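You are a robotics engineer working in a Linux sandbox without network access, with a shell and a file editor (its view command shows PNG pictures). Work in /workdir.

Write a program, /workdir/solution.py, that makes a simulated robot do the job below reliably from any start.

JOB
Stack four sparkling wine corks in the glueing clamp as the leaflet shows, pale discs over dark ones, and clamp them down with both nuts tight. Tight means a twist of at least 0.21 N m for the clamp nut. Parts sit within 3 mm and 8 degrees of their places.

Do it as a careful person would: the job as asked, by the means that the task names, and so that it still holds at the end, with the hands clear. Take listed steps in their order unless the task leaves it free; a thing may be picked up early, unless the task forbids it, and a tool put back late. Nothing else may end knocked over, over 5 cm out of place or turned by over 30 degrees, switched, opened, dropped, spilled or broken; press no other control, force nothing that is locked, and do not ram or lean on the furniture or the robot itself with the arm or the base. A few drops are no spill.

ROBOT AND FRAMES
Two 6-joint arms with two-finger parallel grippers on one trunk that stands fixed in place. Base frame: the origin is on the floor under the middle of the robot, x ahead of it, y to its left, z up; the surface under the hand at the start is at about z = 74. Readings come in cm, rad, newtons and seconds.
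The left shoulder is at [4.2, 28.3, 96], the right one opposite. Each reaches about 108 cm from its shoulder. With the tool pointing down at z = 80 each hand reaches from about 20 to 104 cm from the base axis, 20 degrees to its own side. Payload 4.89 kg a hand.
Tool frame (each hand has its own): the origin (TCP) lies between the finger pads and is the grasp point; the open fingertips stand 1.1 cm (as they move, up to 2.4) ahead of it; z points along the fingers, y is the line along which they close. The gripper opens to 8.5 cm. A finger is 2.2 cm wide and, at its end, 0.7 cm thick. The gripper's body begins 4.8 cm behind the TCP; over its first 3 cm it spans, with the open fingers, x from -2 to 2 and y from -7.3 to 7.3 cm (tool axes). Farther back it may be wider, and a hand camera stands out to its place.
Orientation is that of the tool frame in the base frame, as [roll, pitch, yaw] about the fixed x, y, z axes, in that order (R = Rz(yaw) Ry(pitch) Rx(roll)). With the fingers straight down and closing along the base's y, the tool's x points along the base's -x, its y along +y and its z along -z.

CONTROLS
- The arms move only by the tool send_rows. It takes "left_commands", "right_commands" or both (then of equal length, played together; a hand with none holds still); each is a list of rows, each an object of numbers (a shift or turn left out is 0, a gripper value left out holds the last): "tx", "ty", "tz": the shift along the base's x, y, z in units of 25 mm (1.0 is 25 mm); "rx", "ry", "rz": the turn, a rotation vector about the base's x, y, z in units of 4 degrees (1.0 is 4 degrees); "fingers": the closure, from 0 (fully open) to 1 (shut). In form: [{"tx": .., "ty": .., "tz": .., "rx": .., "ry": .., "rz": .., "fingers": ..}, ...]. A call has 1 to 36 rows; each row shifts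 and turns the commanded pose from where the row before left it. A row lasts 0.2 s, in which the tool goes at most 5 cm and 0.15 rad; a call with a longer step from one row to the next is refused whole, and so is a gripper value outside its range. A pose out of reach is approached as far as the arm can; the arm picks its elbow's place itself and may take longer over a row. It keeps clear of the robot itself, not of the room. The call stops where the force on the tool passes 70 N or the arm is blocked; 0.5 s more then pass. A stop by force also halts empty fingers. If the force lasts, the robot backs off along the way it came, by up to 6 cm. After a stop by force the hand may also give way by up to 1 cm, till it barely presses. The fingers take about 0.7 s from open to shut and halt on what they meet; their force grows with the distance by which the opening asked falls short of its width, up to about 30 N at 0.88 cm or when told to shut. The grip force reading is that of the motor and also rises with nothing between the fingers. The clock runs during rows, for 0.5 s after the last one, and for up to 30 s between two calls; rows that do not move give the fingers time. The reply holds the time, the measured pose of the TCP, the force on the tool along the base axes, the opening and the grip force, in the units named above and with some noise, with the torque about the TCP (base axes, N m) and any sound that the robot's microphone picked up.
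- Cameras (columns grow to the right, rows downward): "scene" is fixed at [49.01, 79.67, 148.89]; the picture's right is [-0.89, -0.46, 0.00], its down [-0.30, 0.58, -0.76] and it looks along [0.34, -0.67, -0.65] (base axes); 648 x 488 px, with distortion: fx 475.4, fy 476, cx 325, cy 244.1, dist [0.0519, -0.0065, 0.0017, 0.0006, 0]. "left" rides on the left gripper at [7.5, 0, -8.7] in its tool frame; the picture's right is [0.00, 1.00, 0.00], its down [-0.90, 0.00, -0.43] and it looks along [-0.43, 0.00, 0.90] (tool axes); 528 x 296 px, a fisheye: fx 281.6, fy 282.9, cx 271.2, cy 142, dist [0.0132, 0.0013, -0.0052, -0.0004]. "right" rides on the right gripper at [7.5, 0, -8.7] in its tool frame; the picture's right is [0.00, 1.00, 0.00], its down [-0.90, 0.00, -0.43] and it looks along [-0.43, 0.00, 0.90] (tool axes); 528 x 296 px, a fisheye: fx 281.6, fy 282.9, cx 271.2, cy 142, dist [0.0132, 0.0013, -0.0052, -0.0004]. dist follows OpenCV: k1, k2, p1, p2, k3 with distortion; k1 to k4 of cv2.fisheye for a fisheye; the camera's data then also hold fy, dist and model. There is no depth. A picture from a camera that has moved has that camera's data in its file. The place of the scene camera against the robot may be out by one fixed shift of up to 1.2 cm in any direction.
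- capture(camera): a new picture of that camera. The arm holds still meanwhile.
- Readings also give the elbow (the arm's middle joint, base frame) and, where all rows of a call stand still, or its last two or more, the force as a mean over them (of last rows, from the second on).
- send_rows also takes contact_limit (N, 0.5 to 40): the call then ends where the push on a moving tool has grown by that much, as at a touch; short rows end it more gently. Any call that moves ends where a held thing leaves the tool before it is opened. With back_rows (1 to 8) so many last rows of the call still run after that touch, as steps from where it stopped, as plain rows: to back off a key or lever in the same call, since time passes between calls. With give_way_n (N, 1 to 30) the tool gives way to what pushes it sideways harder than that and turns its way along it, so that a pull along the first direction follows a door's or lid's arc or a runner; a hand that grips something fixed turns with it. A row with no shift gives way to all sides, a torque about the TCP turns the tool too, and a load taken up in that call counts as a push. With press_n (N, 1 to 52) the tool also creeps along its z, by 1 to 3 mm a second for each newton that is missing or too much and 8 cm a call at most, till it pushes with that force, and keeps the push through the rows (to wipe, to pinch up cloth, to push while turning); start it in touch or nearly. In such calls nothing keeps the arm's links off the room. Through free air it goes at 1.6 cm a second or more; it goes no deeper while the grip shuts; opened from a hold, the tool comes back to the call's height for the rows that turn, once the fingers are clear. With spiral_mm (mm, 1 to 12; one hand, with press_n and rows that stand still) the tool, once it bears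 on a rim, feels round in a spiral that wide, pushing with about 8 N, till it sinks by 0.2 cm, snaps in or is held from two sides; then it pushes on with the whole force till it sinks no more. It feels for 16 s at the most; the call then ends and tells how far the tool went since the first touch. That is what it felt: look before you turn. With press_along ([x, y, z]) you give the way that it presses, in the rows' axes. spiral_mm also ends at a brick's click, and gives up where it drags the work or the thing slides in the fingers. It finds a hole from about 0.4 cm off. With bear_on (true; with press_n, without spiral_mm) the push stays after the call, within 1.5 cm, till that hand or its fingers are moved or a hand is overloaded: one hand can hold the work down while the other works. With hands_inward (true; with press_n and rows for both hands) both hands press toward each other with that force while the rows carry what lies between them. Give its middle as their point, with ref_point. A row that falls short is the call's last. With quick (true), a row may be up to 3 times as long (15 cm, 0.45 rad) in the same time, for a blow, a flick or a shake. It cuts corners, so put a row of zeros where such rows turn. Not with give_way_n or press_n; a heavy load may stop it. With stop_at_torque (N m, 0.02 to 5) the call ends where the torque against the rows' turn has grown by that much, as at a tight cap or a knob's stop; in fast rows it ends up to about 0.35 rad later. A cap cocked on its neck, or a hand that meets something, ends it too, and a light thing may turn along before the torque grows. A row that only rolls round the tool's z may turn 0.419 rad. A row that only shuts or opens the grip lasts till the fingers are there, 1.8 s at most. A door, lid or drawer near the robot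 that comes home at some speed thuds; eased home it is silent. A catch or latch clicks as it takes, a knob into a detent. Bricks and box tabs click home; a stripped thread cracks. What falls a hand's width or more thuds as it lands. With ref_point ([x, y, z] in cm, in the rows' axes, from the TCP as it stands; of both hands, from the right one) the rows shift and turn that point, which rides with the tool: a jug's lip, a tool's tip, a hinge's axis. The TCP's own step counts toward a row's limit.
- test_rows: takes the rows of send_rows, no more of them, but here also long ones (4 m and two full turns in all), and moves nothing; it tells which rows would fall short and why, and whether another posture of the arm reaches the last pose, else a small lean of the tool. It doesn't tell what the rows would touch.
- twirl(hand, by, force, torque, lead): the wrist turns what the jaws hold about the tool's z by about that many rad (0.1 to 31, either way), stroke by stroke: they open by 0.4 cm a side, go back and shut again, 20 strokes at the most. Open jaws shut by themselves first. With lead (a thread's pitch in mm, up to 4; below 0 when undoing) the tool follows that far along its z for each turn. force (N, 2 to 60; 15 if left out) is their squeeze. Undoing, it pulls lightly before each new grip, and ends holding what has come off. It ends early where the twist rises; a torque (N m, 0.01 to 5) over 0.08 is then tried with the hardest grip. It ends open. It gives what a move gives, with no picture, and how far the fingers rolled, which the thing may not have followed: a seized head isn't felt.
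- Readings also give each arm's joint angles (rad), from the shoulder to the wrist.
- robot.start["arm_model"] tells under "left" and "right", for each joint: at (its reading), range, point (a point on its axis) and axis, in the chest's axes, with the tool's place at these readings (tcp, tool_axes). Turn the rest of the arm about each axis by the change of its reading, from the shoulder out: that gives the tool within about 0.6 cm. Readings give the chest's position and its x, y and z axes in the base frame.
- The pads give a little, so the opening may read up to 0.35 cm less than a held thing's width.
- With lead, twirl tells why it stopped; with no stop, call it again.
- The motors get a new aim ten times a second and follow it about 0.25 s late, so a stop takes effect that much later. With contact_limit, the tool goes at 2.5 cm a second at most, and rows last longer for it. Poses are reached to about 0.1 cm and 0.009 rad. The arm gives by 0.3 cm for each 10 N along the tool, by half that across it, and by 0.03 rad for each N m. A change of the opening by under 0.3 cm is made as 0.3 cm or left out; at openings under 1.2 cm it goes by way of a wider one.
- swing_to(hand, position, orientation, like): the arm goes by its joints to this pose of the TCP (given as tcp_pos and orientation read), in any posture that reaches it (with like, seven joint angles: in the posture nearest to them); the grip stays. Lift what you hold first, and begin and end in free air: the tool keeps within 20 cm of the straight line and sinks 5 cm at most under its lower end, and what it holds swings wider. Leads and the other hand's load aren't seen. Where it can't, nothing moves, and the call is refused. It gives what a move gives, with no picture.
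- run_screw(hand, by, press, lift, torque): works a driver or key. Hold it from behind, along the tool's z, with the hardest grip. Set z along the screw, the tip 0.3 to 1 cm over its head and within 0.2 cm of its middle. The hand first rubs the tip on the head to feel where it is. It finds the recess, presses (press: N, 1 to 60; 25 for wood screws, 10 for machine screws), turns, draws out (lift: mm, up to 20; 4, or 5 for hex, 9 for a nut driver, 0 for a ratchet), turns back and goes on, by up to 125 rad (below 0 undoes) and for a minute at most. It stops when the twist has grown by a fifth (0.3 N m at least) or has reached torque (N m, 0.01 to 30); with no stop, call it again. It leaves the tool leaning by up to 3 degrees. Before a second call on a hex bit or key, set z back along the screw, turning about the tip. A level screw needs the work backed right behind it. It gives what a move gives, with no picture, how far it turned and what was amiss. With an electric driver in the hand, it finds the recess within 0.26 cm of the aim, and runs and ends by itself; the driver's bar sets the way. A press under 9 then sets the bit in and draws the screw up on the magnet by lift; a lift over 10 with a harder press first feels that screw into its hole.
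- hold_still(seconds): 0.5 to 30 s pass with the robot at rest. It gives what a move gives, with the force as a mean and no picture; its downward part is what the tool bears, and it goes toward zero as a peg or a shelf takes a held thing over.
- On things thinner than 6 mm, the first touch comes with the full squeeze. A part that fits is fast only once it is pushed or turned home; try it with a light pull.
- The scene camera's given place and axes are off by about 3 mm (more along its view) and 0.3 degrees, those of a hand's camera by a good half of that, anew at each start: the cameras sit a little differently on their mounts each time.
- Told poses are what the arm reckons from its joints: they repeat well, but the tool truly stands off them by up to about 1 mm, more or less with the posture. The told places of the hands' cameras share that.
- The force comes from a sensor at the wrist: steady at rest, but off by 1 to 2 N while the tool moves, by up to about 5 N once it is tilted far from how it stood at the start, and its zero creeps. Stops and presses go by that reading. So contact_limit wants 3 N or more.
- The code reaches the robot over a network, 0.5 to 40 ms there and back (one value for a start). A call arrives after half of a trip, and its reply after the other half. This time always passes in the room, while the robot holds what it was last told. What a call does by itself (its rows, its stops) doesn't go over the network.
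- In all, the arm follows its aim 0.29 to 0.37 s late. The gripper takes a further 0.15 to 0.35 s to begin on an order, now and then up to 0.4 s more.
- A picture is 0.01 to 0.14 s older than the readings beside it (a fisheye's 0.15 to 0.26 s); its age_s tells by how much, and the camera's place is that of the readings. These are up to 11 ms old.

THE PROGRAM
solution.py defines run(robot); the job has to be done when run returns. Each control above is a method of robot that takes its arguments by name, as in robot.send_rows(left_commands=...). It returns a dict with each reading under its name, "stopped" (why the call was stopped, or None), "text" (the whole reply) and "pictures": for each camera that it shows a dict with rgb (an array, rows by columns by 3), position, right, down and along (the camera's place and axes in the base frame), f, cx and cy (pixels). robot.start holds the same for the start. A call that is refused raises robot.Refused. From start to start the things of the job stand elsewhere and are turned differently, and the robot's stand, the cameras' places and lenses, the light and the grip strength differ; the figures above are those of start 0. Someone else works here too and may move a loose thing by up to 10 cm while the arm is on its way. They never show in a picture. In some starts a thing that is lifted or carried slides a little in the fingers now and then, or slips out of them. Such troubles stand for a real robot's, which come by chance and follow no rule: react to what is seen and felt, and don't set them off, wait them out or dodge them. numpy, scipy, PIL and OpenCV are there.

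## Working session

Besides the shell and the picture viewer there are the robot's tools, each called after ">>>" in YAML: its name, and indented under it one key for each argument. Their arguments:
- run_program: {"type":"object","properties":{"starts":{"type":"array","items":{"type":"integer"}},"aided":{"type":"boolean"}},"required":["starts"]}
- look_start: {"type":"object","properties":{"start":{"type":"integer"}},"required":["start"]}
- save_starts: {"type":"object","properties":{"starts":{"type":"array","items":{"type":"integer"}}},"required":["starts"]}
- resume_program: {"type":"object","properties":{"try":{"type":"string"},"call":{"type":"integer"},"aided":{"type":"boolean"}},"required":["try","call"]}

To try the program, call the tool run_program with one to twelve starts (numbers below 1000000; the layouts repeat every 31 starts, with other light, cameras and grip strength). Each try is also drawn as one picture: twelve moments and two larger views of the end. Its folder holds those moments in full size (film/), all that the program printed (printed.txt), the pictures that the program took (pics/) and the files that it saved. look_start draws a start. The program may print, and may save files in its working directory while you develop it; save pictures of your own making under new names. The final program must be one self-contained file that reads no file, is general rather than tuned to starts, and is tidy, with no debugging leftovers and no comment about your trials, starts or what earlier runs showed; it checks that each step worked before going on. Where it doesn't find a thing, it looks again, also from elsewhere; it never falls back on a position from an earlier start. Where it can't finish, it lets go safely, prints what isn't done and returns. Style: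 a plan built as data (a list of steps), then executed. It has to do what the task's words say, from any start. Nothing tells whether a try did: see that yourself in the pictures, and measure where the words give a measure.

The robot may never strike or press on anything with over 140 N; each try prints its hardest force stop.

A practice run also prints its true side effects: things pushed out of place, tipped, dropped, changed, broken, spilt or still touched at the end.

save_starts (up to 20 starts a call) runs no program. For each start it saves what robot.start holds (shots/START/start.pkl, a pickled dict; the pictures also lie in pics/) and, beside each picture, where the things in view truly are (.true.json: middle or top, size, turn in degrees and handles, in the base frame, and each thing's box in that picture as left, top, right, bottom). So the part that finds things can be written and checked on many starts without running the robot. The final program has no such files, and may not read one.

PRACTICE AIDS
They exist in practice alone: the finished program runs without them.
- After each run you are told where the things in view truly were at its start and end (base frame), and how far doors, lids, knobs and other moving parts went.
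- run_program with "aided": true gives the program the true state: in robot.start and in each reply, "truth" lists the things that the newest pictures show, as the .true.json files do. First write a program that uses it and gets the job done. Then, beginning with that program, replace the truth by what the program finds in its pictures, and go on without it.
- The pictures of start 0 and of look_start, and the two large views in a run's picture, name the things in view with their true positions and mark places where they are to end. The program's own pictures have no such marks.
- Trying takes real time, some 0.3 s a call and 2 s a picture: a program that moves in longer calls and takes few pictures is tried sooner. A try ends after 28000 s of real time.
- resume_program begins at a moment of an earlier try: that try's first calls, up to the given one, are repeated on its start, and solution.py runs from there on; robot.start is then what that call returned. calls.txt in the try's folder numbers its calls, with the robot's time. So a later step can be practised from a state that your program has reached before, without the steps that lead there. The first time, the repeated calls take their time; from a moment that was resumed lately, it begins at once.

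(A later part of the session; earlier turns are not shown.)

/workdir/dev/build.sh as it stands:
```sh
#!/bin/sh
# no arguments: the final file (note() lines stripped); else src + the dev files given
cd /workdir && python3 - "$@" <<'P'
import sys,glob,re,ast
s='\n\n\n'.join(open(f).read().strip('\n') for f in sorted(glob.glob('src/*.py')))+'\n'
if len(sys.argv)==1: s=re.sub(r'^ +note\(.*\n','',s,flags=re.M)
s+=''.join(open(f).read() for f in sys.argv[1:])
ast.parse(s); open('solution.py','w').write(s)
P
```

```bash
cd /workdir && cp -r src tmp/src_ctx10a && sh dev/build.sh && wc solution.py && sed -n 1,470p solution.py
```

```text
 2011 11430 96173 solution.py
"""Stack four sparkling wine corks in the glueing clamp and clamp them down.

Lengths are in cm and angles in degrees, all in the robot's base frame.
"""
import contextlib
import copy
import itertools
import math
from dataclasses import dataclass, replace
from functools import cached_property, lru_cache, partial

import cv2
import numpy as np
from scipy import ndimage, optimize
from scipy.spatial.transform import Rotation

# ---------------------------------------------------------------- the things

TABLE = 74.0
UP = np.array([0.0, 0.0, 1.0])

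# Length, width and height of the flat things.
SLAB_SIZE = {"base": (30.0, 8.0, 1.0), "bar": (29.2, 3.0, 1.2),
             "cork tray": (19.0, 18.0, 1.5), "disc tray": (23.2, 12.6, 1.0)}
CORK_TRAY_FLOOR = TABLE + 0.4
PEDESTAL_TOP = TABLE + 1.8
PEDESTAL_RADIUS = 0.75

# The clamp: places along its base, and heights.
CAGES = (-8.4, -2.8, 2.8, 8.4)
STUDS = (-12.8, 12.8)
PLACES = {**dict.fromkeys(("body", "dark disc", "pale disc", "pad"), CAGES[::-1]), "bar": (0.0,), "nut": STUDS[::-1]}
PIN_OFFSET = (1.56, 0.98)
CAGE_WIDTH = 2.5
PIN_TOP = TABLE + 7.2
STUD_TOP = TABLE + 11.0
SEAT = {"body": TABLE + 1.4, "dark disc": TABLE + 5.0, "pale disc": TABLE + 5.6, "pad": TABLE + 6.2,
        "bar": TABLE + 8.6, "nut": TABLE + 9.8}
NUT_START = SEAT["nut"] + 0.62

# The round parts, each made of pieces with a radius, a foot and a top; the widest comes first.
RADIUS = 1.5
HOLE_RADIUS = 0.43
SHINY = ("pad", "nut")
PIECES = {"body": [(RADIUS, 0.0, 3.6)], "dark disc": [(RADIUS, 0.0, 0.6)], "pale disc": [(RADIUS, 0.0, 0.6)],
          "pad": [(RADIUS, 0.0, 0.9), (0.7, 0.9, 2.4)], "nut": [(RADIUS, 0.45, 1.4), (0.9, 0.0, 0.45)]}
HEIGHT = {kind: max(top for _, _, top in pieces) for kind, pieces in PIECES.items()}
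FACE = {kind: pieces[0][2] for kind, pieces in PIECES.items()}
WAIST = {kind: sum(pieces[0][1:]) / 2 for kind, pieces in PIECES.items()}

# A rim is a radius, a height and the way that its face looks.
RIMS = {kind: [(RADIUS, pieces[0][2], 1), (RADIUS, pieces[0][1], -1)] for kind, pieces in PIECES.items()}
RIMS["pad"].append((PIECES["pad"][1][0], HEIGHT["pad"], 1))
RIMS["nut"] += [(PIECES["nut"][1][0], 0.0, -1), (HOLE_RADIUS, HEIGHT["nut"], 1), (HOLE_RADIUS, 0.0, -1)]

# After a turn of so much, end over end, a part is as it was.
PERIOD = {kind: 180 * len(pieces) for kind, pieces in PIECES.items()}

# The tilts at which a fallen part comes to rest: leaning on something, on its side, or upside down.
REST_TILTS = {"body": (20, 60, 90), "dark disc": (20, 38, 56), "pale disc": (20, 38, 56), "pad": (22, 118, 180),
              "nut": (22, 90, 180)}


class Trouble(Exception):
    """A step that did not work out."""


def heading(degrees):
    """The level unit vector that points this way."""
    return np.array([math.cos(math.radians(degrees)), math.sin(math.radians(degrees))])


def bearing(vector):
    return math.degrees(math.atan2(vector[1], vector[0]))


def wrap(degrees, period=360.0):
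    return (degrees + period / 2) % period - period / 2


def at_height(xy, z):
    xy = np.asarray(xy, float)
    return np.concatenate([xy, np.broadcast_to(z, xy.shape[:-1])[..., None]], -1)


def distance(a, b):
    return float(np.linalg.norm(np.asarray(a)[:2] - np.asarray(b)[:2]))


def unit(vectors):
    return vectors / (np.linalg.norm(vectors, axis=-1, keepdims=True) + 1e-12)


def circle(radius, count):
    angle = np.arange(count) * 2 * math.pi / count
    return radius * np.stack([np.cos(angle), np.sin(angle)], -1)


def square(half, step):
    """The points of a square grid round the origin."""
    line = step * np.arange(-round(half / step), round(half / step) + 1)
    return np.stack(np.meshgrid(line, line, indexing="ij"), -1)


def box_points(boxes, spacing):
    """Points that fill these boxes (each given by its x, y and z ranges), their faces included."""
    grids = [np.meshgrid(*(np.linspace(low, high, 1 + math.ceil((high - low) / spacing)) for low, high in box))
             for box in boxes]
    return np.concatenate([np.stack(grid, -1).reshape(-1, 3) for grid in grids])


@dataclass(eq=False)
class Slab:
    """A rectangular thing that lies flat."""
    kind: str
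    xy: np.ndarray
    yaw: float
    foot: float = TABLE
    tilt = 0.0
    has_yaw = True

    @property
    def size(self):
        return SLAB_SIZE[self.kind]

    @property
    def top(self):
        return self.foot + self.size[2]

    def point(self, along, across=0.0):
        along, across = np.asarray(along)[..., None], np.asarray(across)[..., None]
        return self.xy + along * heading(self.yaw) + across * heading(self.yaw + 90)

    def local(self, xy):
        offset = np.asarray(xy) - self.xy
        return offset @ heading(self.yaw), offset @ heading(self.yaw + 90)

    def outside(self, xy):
        """How far these points lie outside the outline; below zero within it."""
        along, across = self.local(xy)
        return np.maximum(np.abs(along) - self.size[0] / 2, np.abs(across) - self.size[1] / 2)

    def moved(self, change):
        return replace(self, xy=self.xy + change[:2], yaw=self.yaw + change[2])

    def way_to(self, other, count):
        change = np.array([*(other.xy - self.xy), other.yaw - self.yaw])
        return [self.moved(change * share) for share in np.linspace(0.0, 1.0, count)]

    def body(self):
        """Points all over its faces."""
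        local = box_points([[(-size / 2, size / 2) for size in self.size]], 0.6)
        return at_height(self.point(local[:, 0], local[:, 1]), local[:, 2] + (self.foot + self.top) / 2)

    def edges(self, eye):
        """Points on the outline as it is seen from there, and the edge's direction at each."""
        points, directions = [], []
        for side in range(4):
            out, run = heading(self.yaw + 90 * side), heading(self.yaw + 90 * side + 90)
            middle, half = self.xy + out * self.size[side % 2] / 2, self.size[1 - side % 2] / 2 - 0.4
            line = middle + np.linspace(-half, half, 36 if side % 2 else 16)[:, None] * run
            points.append(at_height(line, self.foot if (eye[:2] - middle) @ out > 0 else self.top))
            directions.append(np.broadcast_to(at_height(run, 0.0), points[-1].shape))
        return np.concatenate(points), np.concatenate(directions)


@dataclass(eq=False)
class Part:
    """A round part: the point that it stands over, and how far and which way its axis is tipped."""
    kind: str
    p: np.ndarray
    tilt: float = 0.0
    yaw: float = 0.0

    @property
    def xy(self):
        return self.p[:2]

    @property
    def foot(self):
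        return self.p[2]

    @property
    def top(self):
        return self.body()[:, 2].max()

    @property
    def has_yaw(self):
        return self.tilt % 180 != 0

    @cached_property
    def axis(self):
        cosine, sine = heading(self.tilt)
        return at_height(sine * heading(self.yaw), cosine)

    @cached_property
    def middle(self):
        """The middle of its widest piece."""
        (cosine, sine), waist = heading(self.tilt), WAIST[self.kind]
        return self.p + UP * max(radius * sine - (height - waist) * cosine for radius, height, _ in RIMS[self.kind])

    def on_axis(self, height):
        return self.middle + np.multiply.outer(height - WAIST[self.kind], self.axis)

    def moved(self, change):
        return replace(self, p=self.p + at_height(change[:2], 0.0), yaw=self.yaw + sum(change[2:]))

    def spokes(self, count):
        """Unit vectors all round its axis."""
        level = at_height(heading(self.yaw + 90), 0.0)
        return circle(1.0, count) @ np.array([level, np.cross(self.axis, level)])

    def body(self):
        """Points round its rims."""
        return np.concatenate([self.on_axis(height) + radius * self.spokes(16)
                               for radius, height, _ in RIMS[self.kind]])

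    def edges(self, eye):
        """Points on the outlines that can be seen from there, and the outline's direction at each."""
        points, directions = [], []
        for radius, height, face in RIMS[self.kind]:
            out = self.spokes(round(32 * radius))
            sight = unit(eye - self.on_axis(height))
            shown = out[(face * self.axis @ sight > 0) | (out @ sight > 0.1)]
            points.append(self.on_axis(height) + radius * shown)
            directions.append(np.cross(self.axis, shown))
        if self.tilt:
            aside = unit(np.cross(self.axis, eye - self.middle))
            for (radius, low, high), side in itertools.product(PIECES[self.kind], (-1, 1)):
                points.append(self.on_axis(np.arange(low + 0.1, high, 0.2)) + side * radius * aside)
                directions.append(np.broadcast_to(side * self.axis, points[-1].shape))
        points, directions = np.concatenate(points), np.concatenate(directions)
        shown = ~self.hides(points, eye)
        return points[shown], directions[shown]

    def hides(self, points, eye):
        """Which of these points lie behind its widest piece."""
        share = (self.middle - points) @ self.axis / ((eye - points) @ self.axis + 1e-9)
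        crossing = points + share[:, None] * (eye - points)
        return (share > 0) & (np.linalg.norm(crossing - self.middle, axis=-1) < RADIUS - 0.05)


def seated(base, kind, along):
    """A thing of this kind as it sits in the clamp; a nut as it sits at the start of its thread."""
    if kind == "bar":
        return replace(base, kind=kind, foot=SEAT[kind])
    return Part(kind, at_height(base.point(along), NUT_START if kind == "nut" else SEAT[kind]))


# ---------------------------------------------------------------- the hand

TOOL_LENGTH = 24.2
CAMERA_PLACE = np.array([7.5, 0.0, -8.7])
CAMERA_SIGHT = np.array([-0.43, 0.0, 0.9])
FULL_OPENING = 8.5


@dataclass(eq=False)
class Pose:
    """A place of the TCP. The tool leans about its closing axis, its tips toward yaw."""
    p: np.ndarray
    yaw: float = 0.0
    lean: float = 0.0

    @cached_property
    def axes(self):
        (x, y), (cosine, sine) = heading(self.yaw), heading(self.lean)
        return np.array([[-x * cosine, -y, x * sine], [-y * cosine, x, y * sine], [-sine, 0.0, -cosine]])

    @property
    def wrist(self):
        return self.p - TOOL_LENGTH * self.axes[:, 2]

    def shifted(self, xy=(0.0, 0.0), z=0.0):
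        return replace(self, p=self.p + at_height(xy, z))

    def at(self, z):
        return replace(self, p=at_height(self.p[:2], z))

    def toward(self, other, share):
        """A pose on the way to the other, on which the wrist goes straight as seen from above."""
        pose = Pose(self.p + share * (other.p - self.p), self.yaw + share * (other.yaw - self.yaw),
                    self.lean + share * (other.lean - self.lean))
        return pose.shifted((self.wrist + share * (other.wrist - self.wrist) - pose.wrist)[:2])

    def way_to(self, other, step):
        """The poses up to the other one, at most so far and 7.5 degrees apart."""
        turn = math.hypot(other.yaw - self.yaw, other.lean - self.lean)
        for count in itertools.count(max(1, math.ceil(turn / 7.5))):
            way = [self.toward(other, i / count) for i in range(count + 1)]
            if np.linalg.norm(np.diff([pose.p for pose in way], axis=0), axis=1).max() <= step:
                return way[1:]


def tip_length(opening):
    """How far the fingertips stand ahead of the TCP; they swing on links."""
    link = 5.715
    return 2.4 - link + math.sqrt(link ** 2 - (opening / 2 - 0.6) ** 2)


def hand_boxes(opening):
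    """The gripper with its cameras as boxes (x, y and z ranges) in the tool frame."""
    tip, half = tip_length(opening), opening / 2
    boxes = [((-2.0, 2.0), (-3.8, 3.8), (-10.0, -4.8)), ((-3.8, 3.8), (-4.2, 4.2), (-20.0, -10.0)),
             ((-5.7, -3.0), (-2.2, 2.2), (-12.0, -8.3)), ((3.8, 9.8), (-1.8, 1.8), (-12.0, -8.3))]
    for side in (-1, 1):
        for x, y, z in (((-1.1, 1.1), (half, half + 0.75), (tip - 1.0, tip)),
                        ((-1.1, 1.1), (half, half + 1.1), (tip - 4.2, tip - 1.0)),
                        ((-2.0, 2.0), (max(half - 1.0, 1.0), half + 3.2), (-5.0, tip - 4.2)),
                        ((-1.5, 1.5), (3.0, max(half + 3.2, 5.6 + half / 3)), (-6.4, -4.8)),
                        ((-1.5, 1.5), (3.0, 7.3), (-9.0, -6.4))):
            boxes.append((x, tuple(sorted((side * y[0], side * y[1]))), z))
    return boxes


@lru_cache
def hand_points(opening):
    return box_points(hand_boxes(opening), 0.9)


# For each kind: the width that is gripped, and above the foot the height of the grip and of the fingertips.
GRIP = {"body": (3.0, 2.6, 1.4), "dark disc": (3.0, 0.3, -0.7), "pale disc": (3.0, 0.3, -0.7),
        "pad": (1.45, 2.0, 1.0), "nut": (3.0, 1.1, 0.2), "bar": (3.0, 0.95, 0.2)}
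GRIP_PLAY = 1.1
GAUGE_OPENING = 5.5
MOUTH_GAP = 1.4

# How far the fingertips reach below the middle of a fallen part: as a rule, and where it lies against something.
BITES = (1.6, 0.8, 0.3)


def aimed(point, gap, yaw, lean):
    """The pose in which the hand's camera looks straight at this point from so far."""
    return Pose(point - Pose(point, yaw, lean).axes @ (CAMERA_PLACE + gap * CAMERA_SIGHT), yaw, lean)


def pinch(point, lowest, width, yaw, lean):
    """The pose that has this point between the fingers, with the fingertips down to that height.

    A point that is too low for the middle of leaning fingers comes to lie toward their lower edge.
    """
    (cosine, sine), bite = heading(abs(lean)), point[2] - lowest
    inset = 1.1 if 0.8 * bite >= 1.1 * sine else 0.8 * bite / sine
    place = [math.copysign(1.1 - inset, lean), 0.0, tip_length(width) - (bite - inset * sine) / cosine]
    return Pose(point - Pose(point, yaw, lean).axes @ place, yaw, lean)


def poke(xy, height, yaw, lean=0.0):
    """The pose in which the shut fingers end at this place, with their lower edge if they lean."""
    edge = np.array([1.1 * np.sign(round(lean)), 0.0, tip_length(0.0)])
    return Pose(at_height(xy, height) - Pose(UP, yaw, lean).axes @ edge, yaw, lean)


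def grip_width(thing, yaw):
    if thing.tilt:
        return round(2 * np.abs((thing.body()[:, :2] - thing.xy) @ heading(yaw + 90)).max(), 1)
    return GRIP[thing.kind][0]


def grasp(thing, yaw, lean, floor=-np.inf):
    """The pose in which the fingers hold this thing, their tips clear of the floor."""
    _, height, tips = GRIP[thing.kind]
    if thing.tilt:
        height = thing.middle[2] - thing.foot
        tips = max(0.15, height - BITES[0])
    lowest = max(thing.foot + tips, floor + 0.1)
    return pinch(at_height(thing.xy, thing.foot + height), lowest, grip_width(thing, yaw), yaw, lean)


# ---------------------------------------------------------------- pictures

TABLE_TINT = np.array([0.85, 0.99, 1.16])


class View:
    """A picture from a hand's fisheye camera. The mount error (shift, turn) is in the camera's axes."""

    def __init__(self, picture, in_the_way, mount_error):
        self.picture = picture
        self.focus = np.array([picture["f"], picture["fy"]])
        self.centre = np.array([picture["cx"], picture["cy"]]) - 0.5
        left, _, right = np.linalg.svd([picture["right"], picture["down"], picture["along"]])
        self.told_axes = left @ right
        self.mount(mount_error)
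        self.rgb = self.balanced(np.asarray(picture["rgb"], np.float32))
        tone = cv2.GaussianBlur(np.sqrt(self.rgb + 10.0), (0, 0), 0.8)
        self.slopes = [cv2.Sobel(tone, cv2.CV_32F, 1 - i, i, scale=1 / 8) for i in (0, 1)]
        self.clear = self.past(in_the_way)

    def mount(self, error):
        self.mount_error = error
        self.origin = np.asarray(self.picture["position"], float) + error[:3] @ self.told_axes
        self.axes = Rotation.from_rotvec(error[3:]).as_matrix() @ self.told_axes

    @staticmethod
    def balanced(rgb):
        """Takes the colour cast out, going by the blue table; what is overexposed stays white."""
        pixels = rgb[::4, ::4].reshape(-1, 3)
        table = pixels[(pixels[:, 2] > 1.15 * pixels[:, 0]) & (pixels[:, 2] > 90) & (pixels[:, 2] < 245)]
        if len(table) < 200:
            return rgb
        gain = np.sqrt(TABLE_TINT / np.median(table / table.mean(1, keepdims=True), 0))
        return np.minimum(rgb * np.float32(gain / gain.min()), 255.0)

    def past(self, bodies):
        """The pixels that look past these bodies, each given by points."""
        clear = np.zeros(self.rgb.shape[:2], np.uint8)
        clear[2:-2, 2:-2] = 1
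        for points in bodies:
            cv2.fillConvexPoly(clear, cv2.convexHull(np.round(self.project(points)).astype(np.int32)), 0)
        return cv2.erode(clear, np.ones((9, 9), np.uint8), borderValue=1).astype(np.float32)

    def project(self, points):
        local = (np.asarray(points, float) - self.origin) @ self.axes.T
        k1, k2, k3, k4 = self.picture["dist"]
        radius = np.hypot(local[..., 0], local[..., 1]) + 1e-9
        angle = np.arctan2(radius, local[..., 2])
        squared = angle * angle
        bent = angle * (1.0 + squared * (k1 + squared * (k2 + squared * (k3 + squared * k4))))
        return local[..., :2] * (bent / radius)[..., None] * self.focus + self.centre

    @staticmethod
    def read(image, pixels):
        grid = np.clip(pixels, -100, 2000).astype(np.float32).reshape(len(pixels), -1, 2)
        values = cv2.remap(image, grid, None, cv2.INTER_LINEAR)
        return values.reshape(pixels.shape[:-1] + image.shape[2:])

    def colours(self, points):
        """The colours at these points, and whether the camera has a clear sight of them."""
        pixels = self.project(points)
        return self.read(self.rgb, pixels), self.read(self.clear, pixels) > 0.99

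    def detail(self, points):
        """Pixels to a square cm of a level surface at these points."""
        offset = self.origin - points
        return self.focus[0] ** 2 * np.abs(offset[..., 2]) / np.linalg.norm(offset, axis=-1) ** 3

    def normals(self, points, directions):
        """The directions across these edges in the picture; outward where they run anticlockwise."""
        run = unit(self.project(points + 0.05 * directions) - self.project(points))
        return np.stack([-run[..., 1], run[..., 0]], -1)

    def slope(self, pixels, normals):
        """How fast the colour changes at these pixels along the normals."""
        return sum(self.read(self.slopes[i], pixels) * normals[..., i, None] for i in (0, 1))


def tints(colour):
    """Warmth (red over blue), greenness and brightness of colours."""
    red, green, blue = np.moveaxis(colour, -1, 0)
    total = red + green + blue + 20.0
    return (red - blue) / total, (2 * green - red - blue) / total, total / 3


def ramp(value, low, high):
    return np.clip((value - low) / (high - low), 0.0, 1.0)


# ---------------------------------------------------------------- fitting shapes to edges

# The change of colour from a thing to the table round it: at its upper edges, and at its foot.
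CONTRAST = {"base": ([0.0, -1.0, 1.0], [0.3, 0.6, 0.1]), "bar": ([-0.7, 0.0, 0.7], [-0.7, 0.0, 0.7])}


def support(view, thing, shifts):
    """For each shift of the thing, how well its edges show in the picture, from 0 to 1."""
    points, directions = thing.edges(view.origin)
    normals = view.normals(points, directions)
    pixels = view.project(points + at_height(shifts, 0.0)[:, None])
    across = np.linalg.norm(view.slope(pixels, normals), axis=-1)
```

```bash
cd /workdir && sed -n 470,900p solution.py
```

```text
    across = np.linalg.norm(view.slope(pixels, normals), axis=-1)
    along = np.linalg.norm(view.slope(pixels, normals[:, ::-1] * [1, -1]), axis=-1)
    strength = np.maximum(across - 1.5 * along, 0.0)
    clear = view.read(view.clear, pixels) > 0.99
    return (clear * strength / (strength + 0.15)).sum(1) / np.maximum(clear.sum(1), 0.7 * len(points))


def trace(view, thing, reach, bloom):
    """Finds the thing's edges within so many pixels: their pixels, normals and weights.

    Blur and glare make all edges lie outward by some pixels, the bloom.
    """
    points, directions = thing.edges(view.origin)
    normals = view.normals(points, directions)
    steps = bloom + np.arange(-reach, reach + 0.1, 0.25)
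    pixels = view.project(points)[:, None] + steps[:, None] * normals[:, None]
    slope = view.slope(pixels, normals[:, None])
    if thing.kind in CONTRAST:
        strength = (slope * np.where(points[:, None, 2:] > thing.foot, *CONTRAST[thing.kind])).sum(-1)
    else:
        strength = np.linalg.norm(slope, axis=-1)
    best, rows = strength.argmax(1), np.arange(len(points))
    peak = strength[rows, best]
    crest = np.maximum(strength - 0.7 * peak[:, None], 0.0) * (np.abs(steps - steps[best, None]) <= 1.5)
    found = (crest[..., None] * pixels).sum(1) / (crest.sum(1)[:, None] + 1e-9)
    clear = view.read(view.clear, pixels).min(1) > 0.99
    weights = ramp(peak, 0.06, 0.25) * clear * (best > 0) * (best < len(steps) - 1)
    return points, found, normals, weights, clear


def gaps(view, thing, traced, change):
    """How many pixels the traced edges lie off those of the thing, were it shifted and turned so."""
    points, found, normals = traced[:3]
    offset, (cosine, sine) = points[:, :2] - thing.xy, heading(change[2] * thing.has_yaw)
    moved = at_height(thing.xy + change[:2] + offset @ [[cosine, sine], [-sine, cosine]], points[:, 2])
    return ((view.project(moved) - found) * normals).sum(-1)


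def adjust(views, things, reaches, leeway, mount_error=None):
    """Moves the things onto their edges in the views, and with a mount error to begin with, fits that too.

    Returns the things, the share of their visible edges that agree in the worst view, and the mount error.
    """
    count = len(things)
    spread = np.concatenate([np.tile([leeway, leeway, 3 * leeway], count), [0.5], [0.15] * 3, [0.003] * 3])
    extra = [0.0] if mount_error is None else [0.0, *mount_error]
    for reach in reaches:
        traces = [(view, i, trace(view, things[i], reach, extra[0])) for view in views for i in range(count)]

        def misfits(change):
            for view in views if mount_error is not None else ():
                view.mount(change[-6:])
            return [gaps(view, things[i], traced, change[3 * i:3 * i + 3]) + change[3 * count]
                    for view, i, traced in traces]

        weights, clear = (np.concatenate([traced[i] for _, _, traced in traces]) for i in (3, 4))
        shown_in = np.concatenate([[views.index(view)] * len(traced[0]) for view, _, traced in traces])
        change = optimize.least_squares(
            lambda x: np.concatenate([np.concatenate(misfits(x)) * weights, 0.3 * x / spread[:len(x)]]),
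            np.concatenate([np.zeros(3 * count), extra]), loss="soft_l1", f_scale=0.4, x_scale="jac",
            ftol=1e-4, max_nfev=20).x
        agreeing = (np.abs(np.concatenate(misfits(change))) < 1.0) & (weights > 0.3)
        share = (np.bincount(shown_in, agreeing) / np.maximum(np.bincount(shown_in, clear), 20)).min()
        things = [thing.moved(change[3 * i:3 * i + 3]) for i, thing in enumerate(things)]
        extra = change[3 * count:]
    return things, share, extra[1:]


def fit(views, thing, reaches, leeway=3.0):
    """The thing moved onto its edges in the views, and the share of them that agree."""
    things, share, _ = adjust(views, [thing], reaches, leeway)
    return things[0], share


def search(views, part, within, step=0.125):
    """The best place for the part within so far of where it is thought to be, and its support."""
    shifts = square(within, step)
    scores, weight = np.zeros(shifts.shape[:2]), 1e-9
    for view in views:
        score = support(view, part, shifts.reshape(-1, 2)).reshape(scores.shape)
        if len(views) > 1:
            score = 0.2 * score + 0.8 * ndimage.maximum_filter(score, 3)
        scores, weight = scores + view.detail(part.p) * score, weight + view.detail(part.p)
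    best = np.unravel_index(scores.argmax(), scores.shape)
    return part.moved(shifts[best]), float(scores[best] / weight)


# ---------------------------------------------------------------- the table from above

CELL = 0.25
CORNER = np.array([52.0, -62.0])
GRID = CORNER + CELL * np.stack(np.meshgrid(np.arange(273), np.arange(545), indexing="ij"), -1)
FAR_ROWS = slice(-24, None)
TALL = TABLE + 60.0
LEAFLET_SLOPE = 4.0
COUNT = {"body": 4, "dark disc": 4, "pale disc": 4, "pad": 4, "nut": 2}

# For each kind's upper face, the bounds of its warmth, its greenness and the one less the other.
TINT_BOUNDS = {"body": ((0.06, 0.4), (-0.08, 0.09), (0.05, 0.4)),
               "dark disc": ((0.11, 0.4), (-0.1, 0.03), (0.2, 0.5)),
               "pale disc": ((0.01, 0.22), (-0.02, 0.07), (-0.02, 0.15)),
               "pad": ((-0.08, 0.14), (-0.1, 0.03), (-0.08, 0.22)),
               "nut": ((0.08, 0.7), (0.05, 0.3), (0.0, 0.5))}


def cells(xy):
    """The indices of the grid's cells nearest to these points."""
    index = np.rint((np.asarray(xy)[..., :2] - CORNER) / CELL).astype(int)
    return np.clip(index[..., 0], 0, GRID.shape[0] - 1), np.clip(index[..., 1], 0, GRID.shape[1] - 1)


def round_kernel(radius):
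    return (np.linalg.norm(square(radius, CELL), axis=-1) <= radius + 1e-6).astype(np.uint8)


def chart(views, heights):
    """The colours of the grid's cells at these heights, from the views that show them best."""
    points = at_height(GRID, heights)
    total, weight = 0.0, 0.0
    for view in views:
        colour, clear = view.colours(points)
        share = clear * view.detail(points) ** 2 * (1.05 - ramp(colour.max(-1), 235.0, 254.0))
        total, weight = total + colour * share[..., None], weight + share
    return ((total + 1.0) / (weight + 0.01)[..., None]).astype(np.float32)


def slab_likeness(colours):
    """How much each cell of a chart looks like each of the slabs, and like the bare table."""
    warmth, green, _ = tints(colours)
    blue = warmth < -0.04
    green -= np.median(green[blue])
    bare = ramp(warmth / np.median(warmth[blue]), 0.2, 0.5) * (1.0 - ramp(green, 0.04, 0.08))
    return {"base": ramp(green, 0.03, 0.08) * (1.0 - ramp(warmth, 0.14, 0.22)),
            "bar": ramp(warmth, 0.0, 0.08) * (1.0 - ramp(green, 0.1, 0.16)),
            "cork tray": ramp(warmth, 0.1, 0.2) * ramp(green, 0.06, 0.12),
            "disc tray": (1.0 - bare) * (1.0 - ramp(green, 0.02, 0.06))}, bare


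def match_slab(kind, likeness, bare):
    """The slab that covers the most of its colour and has the most bare table round it."""
    patch = square(17.0, 2 * CELL)
    best = (-1.0, None)
    for yaw in range(0, 180, 4):
        outside = Slab(kind, np.zeros(2), yaw).outside(patch)
        score = sum(cv2.filter2D(np.float32(image[::2, ::2]), -1, np.float32(mask / mask.sum()),
                                 borderType=cv2.BORDER_CONSTANT)
                    for image, mask in ((likeness, outside < 0), (bare, np.abs(outside - 1.0) < 0.7))) - 1.0
        place = np.unravel_index(score.argmax(), score.shape)
        best = max(best, (score[place], Slab(kind, GRID[::2, ::2][place], yaw)), key=lambda pair: pair[0])
    return best[1] if best[0] > 0.35 else None


def tint_match(views, part):
    """How well the colour of the part's upper face suits its kind, from 0 to 1.

    Glints only make it paler, so the view that shows it warmest counts.
    """
    face = part.on_axis(FACE[part.kind]) + 0.95 * part.spokes(16)
    face = face if part.tilt % 180 < 60 else part.middle + at_height(circle(0.4, 16), 0.0)
    warmth, green, _ = max(tuple(np.median(tints(view.colours(face)[0]), axis=1)) for view in views)
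    bounded = zip((warmth, green, warmth - green), TINT_BOUNDS[part.kind])
    return max(1.0 - sum(max(low - value, value - high, 0.0) for value, (low, high) in bounded) / 0.08, 0.0)


def best_views(views, point, count):
    """The views that show the surroundings of this point best."""
    clear = [view for view in views if view.colours(point + at_height(circle(1.6, 8), 0.0))[1].mean() > 0.7]
    return sorted(clear, key=lambda view: -view.detail(point))[:count]


def at_home(part):
    """Whether the part stands on what its kind is laid out on."""
    return part.foot == (PEDESTAL_TOP if "disc" in part.kind else CORK_TRAY_FLOOR if part.kind == "body" else TABLE)


def features(colour):
    warmth, green, bright = tints(colour)
    return np.dstack([warmth, green, 0.25 * np.log(bright + 1.0)]).astype(np.float32)


def peaks(strength, least):
    """The cells where the strength has a peak, the highest first."""
    found = (strength > least) & (strength == cv2.dilate(strength, round_kernel(1.5)))
    return GRID[found][np.argsort(-strength[found])]


def rings(colours):
    """The cells of a chart round which an edge runs at a part's radius, the clearest first."""
    slopes = np.stack([cv2.Sobel(np.sqrt(colours + 10.0), cv2.CV_32F, i, 1 - i, scale=1 / 8) for i in (0, 1)], -1)
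    total = 0.0
    for out in circle(1.0, 16):
        across, along = (np.linalg.norm(slopes @ np.float32(way), axis=-1) for way in (out, out[::-1] * [1, -1]))
        strength = np.maximum(across - along, 0.0)
        total = total + ndimage.shift(strength / (strength + 0.15), -RADIUS / CELL * out, order=1)
    return peaks(total / 16, 0.3)


def changes(earlier_views, views):
    """The cells where a patch of a part's size differs from how it looked earlier from the same places."""
    points, total, weight = at_height(GRID, TABLE + 1.8), np.zeros(GRID.shape[:2]), 1e-3
    for earlier, view in zip(earlier_views, views):
        earlier.mount(view.mount_error)
        (before, was_clear), (now, clear) = earlier.colours(points), view.colours(points)
        before, now, clear = features(before), features(now), clear & was_clear
        now -= np.median((now - before)[clear], axis=0)
        beyond = now - np.clip(now, cv2.erode(before, None), cv2.dilate(before, None))
        share = clear * view.detail(points) ** 2
        total, weight = total + share * np.linalg.norm(beyond, axis=-1), weight + share
    return peaks(cv2.GaussianBlur(np.float32(total / weight), (0, 0), 0.9 / CELL), 0.012)


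class Bench:
    """What is known of the table and the things on it."""

    def __init__(self):
        self.slabs = {}
        self.parts = []
        self.likely = []
        self.doubted = []
        self.last_complete = [], []
        self.stacks = [[] for _ in CAGES]
        self.bar_on = False
        self.nuts_on = []
        self.rim = np.array([[60.0, -50.0], [98.0, 66.0]])
        self.fixed = np.where((GRID[..., 0] > 98.0) | (GRID[..., 1] < -50.0), TALL, STUD_TOP)

    @property
    def base(self):
        return self.slabs["base"]

    def wanted(self, kind):
        """How many parts of this kind are not in the clamp yet."""
        return COUNT[kind] - (len(self.nuts_on) if kind == "nut" else sum(kind in stack for stack in self.stacks))

    def mounted(self):
        """The things that are in the clamp."""
        things = [seated(self.base, kind, along) for along, stack in zip(CAGES, self.stacks) for kind in stack]
        return things + [seated(self.base, "bar", 0.0)] * self.bar_on

    def comb_places(self):
        """Places along the clamp, each with a height from which up all should be narrower than the width given."""
        between = [(one + other) / 2 for one, other in zip(CAGES, CAGES[1:])]
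        if self.bar_on:
            return [(along, SEAT["nut"], 0.3) for along in (*CAGES, *between)]
        tops = [SEAT[stack[-1]] + FACE[stack[-1]] if stack else SEAT["body"] + 1.0 for stack in self.stacks]
        return ([(along, PIN_TOP, 1.7 if "pad" in stack else 0.3) for along, stack in zip(CAGES, self.stacks)]
                + [(along, *level) for level in ((PIN_TOP, 0.3), (PIN_TOP - 2.7, CAGE_WIDTH)) for along in between]
                + [(along, top, CAGE_WIDTH) for along, top in zip(CAGES, tops) if top < PIN_TOP - 0.5])

    def pedestals(self):
        if "disc tray" not in self.slabs:
            return np.zeros((0, 2))
        return self.slabs["disc tray"].point(np.repeat(CAGES, 2), np.tile([-3.2, 3.2], 4))

    def floor(self, kind, xy):
        """The height that a part of this kind stands on at these points."""
        floor = np.full(np.shape(xy)[:-1], TABLE)
        for slab in self.slabs.values():
            if slab.foot == TABLE:
                floor[slab.outside(xy) < -0.5] = CORK_TRAY_FLOOR if slab.kind == "cork tray" else slab.top
        for pedestal in self.pedestals() if "disc" in kind else ():
            floor[np.linalg.norm(xy - pedestal, axis=-1) < 1.3] = PEDESTAL_TOP
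        return floor

    def survey(self, views):
        """Finds the table's edges and the things on it in these views; parts only where they are expected."""
        likeness, bare = slab_likeness(chart(views, TABLE + 0.8))
        found = {kind: match_slab(kind, likeness[kind], bare) for kind in SLAB_SIZE}
        if self.bar_on:
            likeness = slab_likeness(chart(views, SEAT["nut"]))[0]["bar"]
            bar = match_slab("bar", likeness, 1.0 - likeness)
            found.update(bar=None, base=bar and replace(bar, kind="base"))
        known, self.slabs = self.slabs, {}
        found["base"] = found["base"] or known.get("base")
        for slab in filter(None, found.values()):
            slab.yaw += 180 * round((known.get(slab.kind, slab).yaw - slab.yaw) / 180)
            self.add(fit(best_views(views, at_height(slab.xy, TABLE), 3), slab, (6, 3, 2))[0])
        self.find_fixtures(bare > 0.5)
        self.likely = [pair for kind in filter(self.wanted, COUNT) for pair in self.candidates(views, kind)]
        trusted = self.knows if known else at_home
        self.parts = self.share_out([(sureness, part) for sureness, part in self.likely if trusted(part)])
        if not self.missing():
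            self.last_complete = views, [part.xy for part in self.parts]

    def find_fixtures(self, bare):
        """The table's edges, the rack beyond its right one and the tall things at its back."""
        for slab in self.slabs.values():
            bare = bare | (slab.outside(GRID) < 1.0)
        within = [np.flatnonzero(bare[part].mean(axis) > 0.6)[[0, -1]]
                  for part, axis in ((np.s_[:, 80:-80], 1), (np.s_[60:160], 0))]
        self.rim = CORNER + CELL * np.array(within).T
        on_table = ((GRID > self.rim[0] + 1.0) & (GRID < [np.inf, self.rim[1, 1] - 1.0])).all(-1)
        covered = cv2.morphologyEx(np.uint8(~bare & on_table), cv2.MORPH_CLOSE, round_kernel(0.75))
        bulky = cv2.morphologyEx(covered, cv2.MORPH_OPEN, round_kernel(2.5))
        labels = ndimage.label(bulky)[0]
        tall = np.isin(labels, labels[FAR_ROWS]) & (labels > 0)
        depth = CELL * np.maximum.accumulate(cv2.dilate(np.uint8(tall), round_kernel(0.5)), axis=0).cumsum(0)
        self.fixed = np.where(GRID[..., 1] < self.rim[0, 1] - 0.5, TALL, TABLE + LEAFLET_SLOPE * depth)

    def may_lie(self, xy):
        """Whether a loose part could be at this point."""
        in_cage = "base" in self.slabs and min(distance(xy, cage) for cage in self.base.point(CAGES)) < 2.5
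        on_table = self.rim[0, 0] < xy[0] and xy[1] < self.rim[1, 1] and self.fixed[cells(xy)] == TABLE
        return on_table and not in_cage

    def knows(self, part):
        return any(known.kind == part.kind and not known.tilt and distance(known.xy, part.xy) < 1.0
                   for known in self.parts)

    def candidates(self, views, kind):
        """All that looks like an upright part of this kind, each with how sure that is."""
        floor = self.floor(kind, GRID)
        for xy in itertools.islice(filter(self.may_lie, rings(chart(views, floor + FACE[kind]))), 60):
            part = Part(kind, at_height(xy, floor[cells(xy)]))
            near = best_views(views, part.p, 3)
            if near and tint_match(near, part):
                part, sureness = search(near, part, 1.25)
                sureness *= tint_match(near, part)
                if sureness > 0.4 and self.may_lie(part.xy):
                    yield sureness, part

    def share_out(self, found):
        """Gives each part that is not in the clamp a place of its own, with the greatest merit in all."""
        places = []
        for merit, part in sorted(found, key=lambda pair: -pair[0]):
            same = next((place for place in places if distance(part.xy, place[0][1].xy) < 2.5), None)
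            places.append([(merit, part)]) if same is None else same.append((merit, part))
        offers = [[next((pair for pair in place if pair[1].kind == kind), (0.0, None)) for place in places]
                  for kind in COUNT for _ in range(self.wanted(kind))]
        merits = np.array([[merit for merit, _ in row] for row in offers], ndmin=2)
        chosen = zip(*optimize.linear_sum_assignment(merits, maximize=True))
        return [offers[row][column][1] for row, column in chosen if merits[row, column]]

    def rest_poses(self, xy):
        """The ways in which a missing part can lie about here."""
        for kind in filter(COUNT.get, self.missing()):
            for floor in np.unique(self.floor(kind, xy + square(1.5, 0.5))):
                for tilt in (0,) if floor == PEDESTAL_TOP else (0, *REST_TILTS[kind]):
                    yaws = range(0, PERIOD[kind], 15) if tilt == 90 else range(0, 360, 20 if tilt > 90 else 30)
                    yield from (Part(kind, at_height(xy, floor), tilt, yaw) for yaw in (yaws if tilt % 180 else (0,)))

    def doubts(self, part):
        """How often the hand has come in vain for a part that was thought to lie so."""
        return sum(distance(other.xy, part.xy) < 1.5 and other.tilt == part.tilt for other in self.doubted)

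    def identify(self, views, xy):
        """The missing part, lying about here, that suits the views best, and how sure that is."""
        def rated(part, within, step):
            part, sureness = search(views, part, within, step)
            return part, sureness * tint_match(views, part) * self.has_room(part)

        def merit(pair):
            return pair[1] + 0.03 * (not pair[0].tilt) - 0.08 * self.doubts(pair[0])

        rough = sorted((rated(part, 1.5, 0.3) for part in self.rest_poses(xy)), key=merit)[-8:]
        return max((rated(fit(views, part, (4, 2))[0], 0.125, 0.125) for part, _ in rough), key=merit)

    def is_free(self, xy):
        return self.may_lie(xy) and all(distance(xy, part.xy) > 1.5 for part in self.parts)

    def has_room(self, part):
        """Whether the part can lie so, for all the known things."""
        least = 0.0 if part.foot == PEDESTAL_TOP else 0.8 if "disc" in part.kind else 1.8
        return (self.is_free(part.xy) and all(distance(xy, part.xy) >= least for xy in self.pedestals())
                and (part.foot > TABLE or all(slab.outside(part.xy) > -0.3 for slab in self.slabs.values())))

    def suspects(self, views):
        """What may be a missing part, the likeliest first.

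        It is where one was, or where none showed earlier; if the earlier views may have misled, anywhere.
        """
        earlier_views, places = self.last_complete
        if self.doubted or not earlier_views:
            places = places + [part.xy for _, part in self.likely if part.kind in self.missing()]
        found = []
        changed = [xy for xy in changes(earlier_views, views) if all(distance(xy, place) > 1.0 for place in places)]
        for xy in filter(self.is_free, places + changed):
            near, earlier = (best_views(some, at_height(xy, TABLE + 1.0), 3) for some in (views, earlier_views))
            if near:
                part, sureness = self.identify(near, xy)
                fresh = any(distance(part.xy, place) < 3.0 for place in places)
                if sureness > max(0.3, 0.0 if fresh else search(earlier, part, 0.25)[1] + 0.08):
                    found.append((sureness - 0.1 * self.doubts(part), part))
        return [part for _, part in sorted(found, key=lambda pair: -pair[0])]

    def admit(self, part):
        if part.kind in self.missing() and self.has_room(part):
            self.add(part)

    def loose(self, kind):
        return [thing for thing in (*self.parts, *self.slabs.values()) if thing.kind == kind]

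    def missing(self):
        """The kinds of which too few have been found."""
        needed = {**dict.fromkeys(SLAB_SIZE, 1), "bar": int(not self.bar_on)}
        needed.update({kind: self.wanted(kind) for kind in COUNT})
        return [kind for kind, count in needed.items() if len(self.loose(kind)) < count]

    def add(self, thing):
        if thing.kind in SLAB_SIZE:
            self.slabs[thing.kind] = thing
        else:
            self.parts.append(thing)

    def remove(self, thing):
        self.slabs.pop(thing.kind, None)
        self.parts = [part for part in self.parts if part is not thing]

    def installed(self, kind, along):
        if kind == "bar":
            self.bar_on = True
        elif kind == "nut":
            self.nuts_on.append(along)
        else:
            self.stacks[CAGES.index(along)].append(kind)


# ---------------------------------------------------------------- reach and room

WRIST_ASIDE = 13.35
WRIST_LINK = 10.0
LONGEST_SPAN = 80.6
WIDEST_ROLL = 162.0
LINK_RADIUS = 6.0

# The room that is kept beside things and from the end of reach: as a rule, and where nothing else will do.
MARGINS = (0.4, 0.05)


def grown(heights, radius):
    """The heights spread out by about this radius."""
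```

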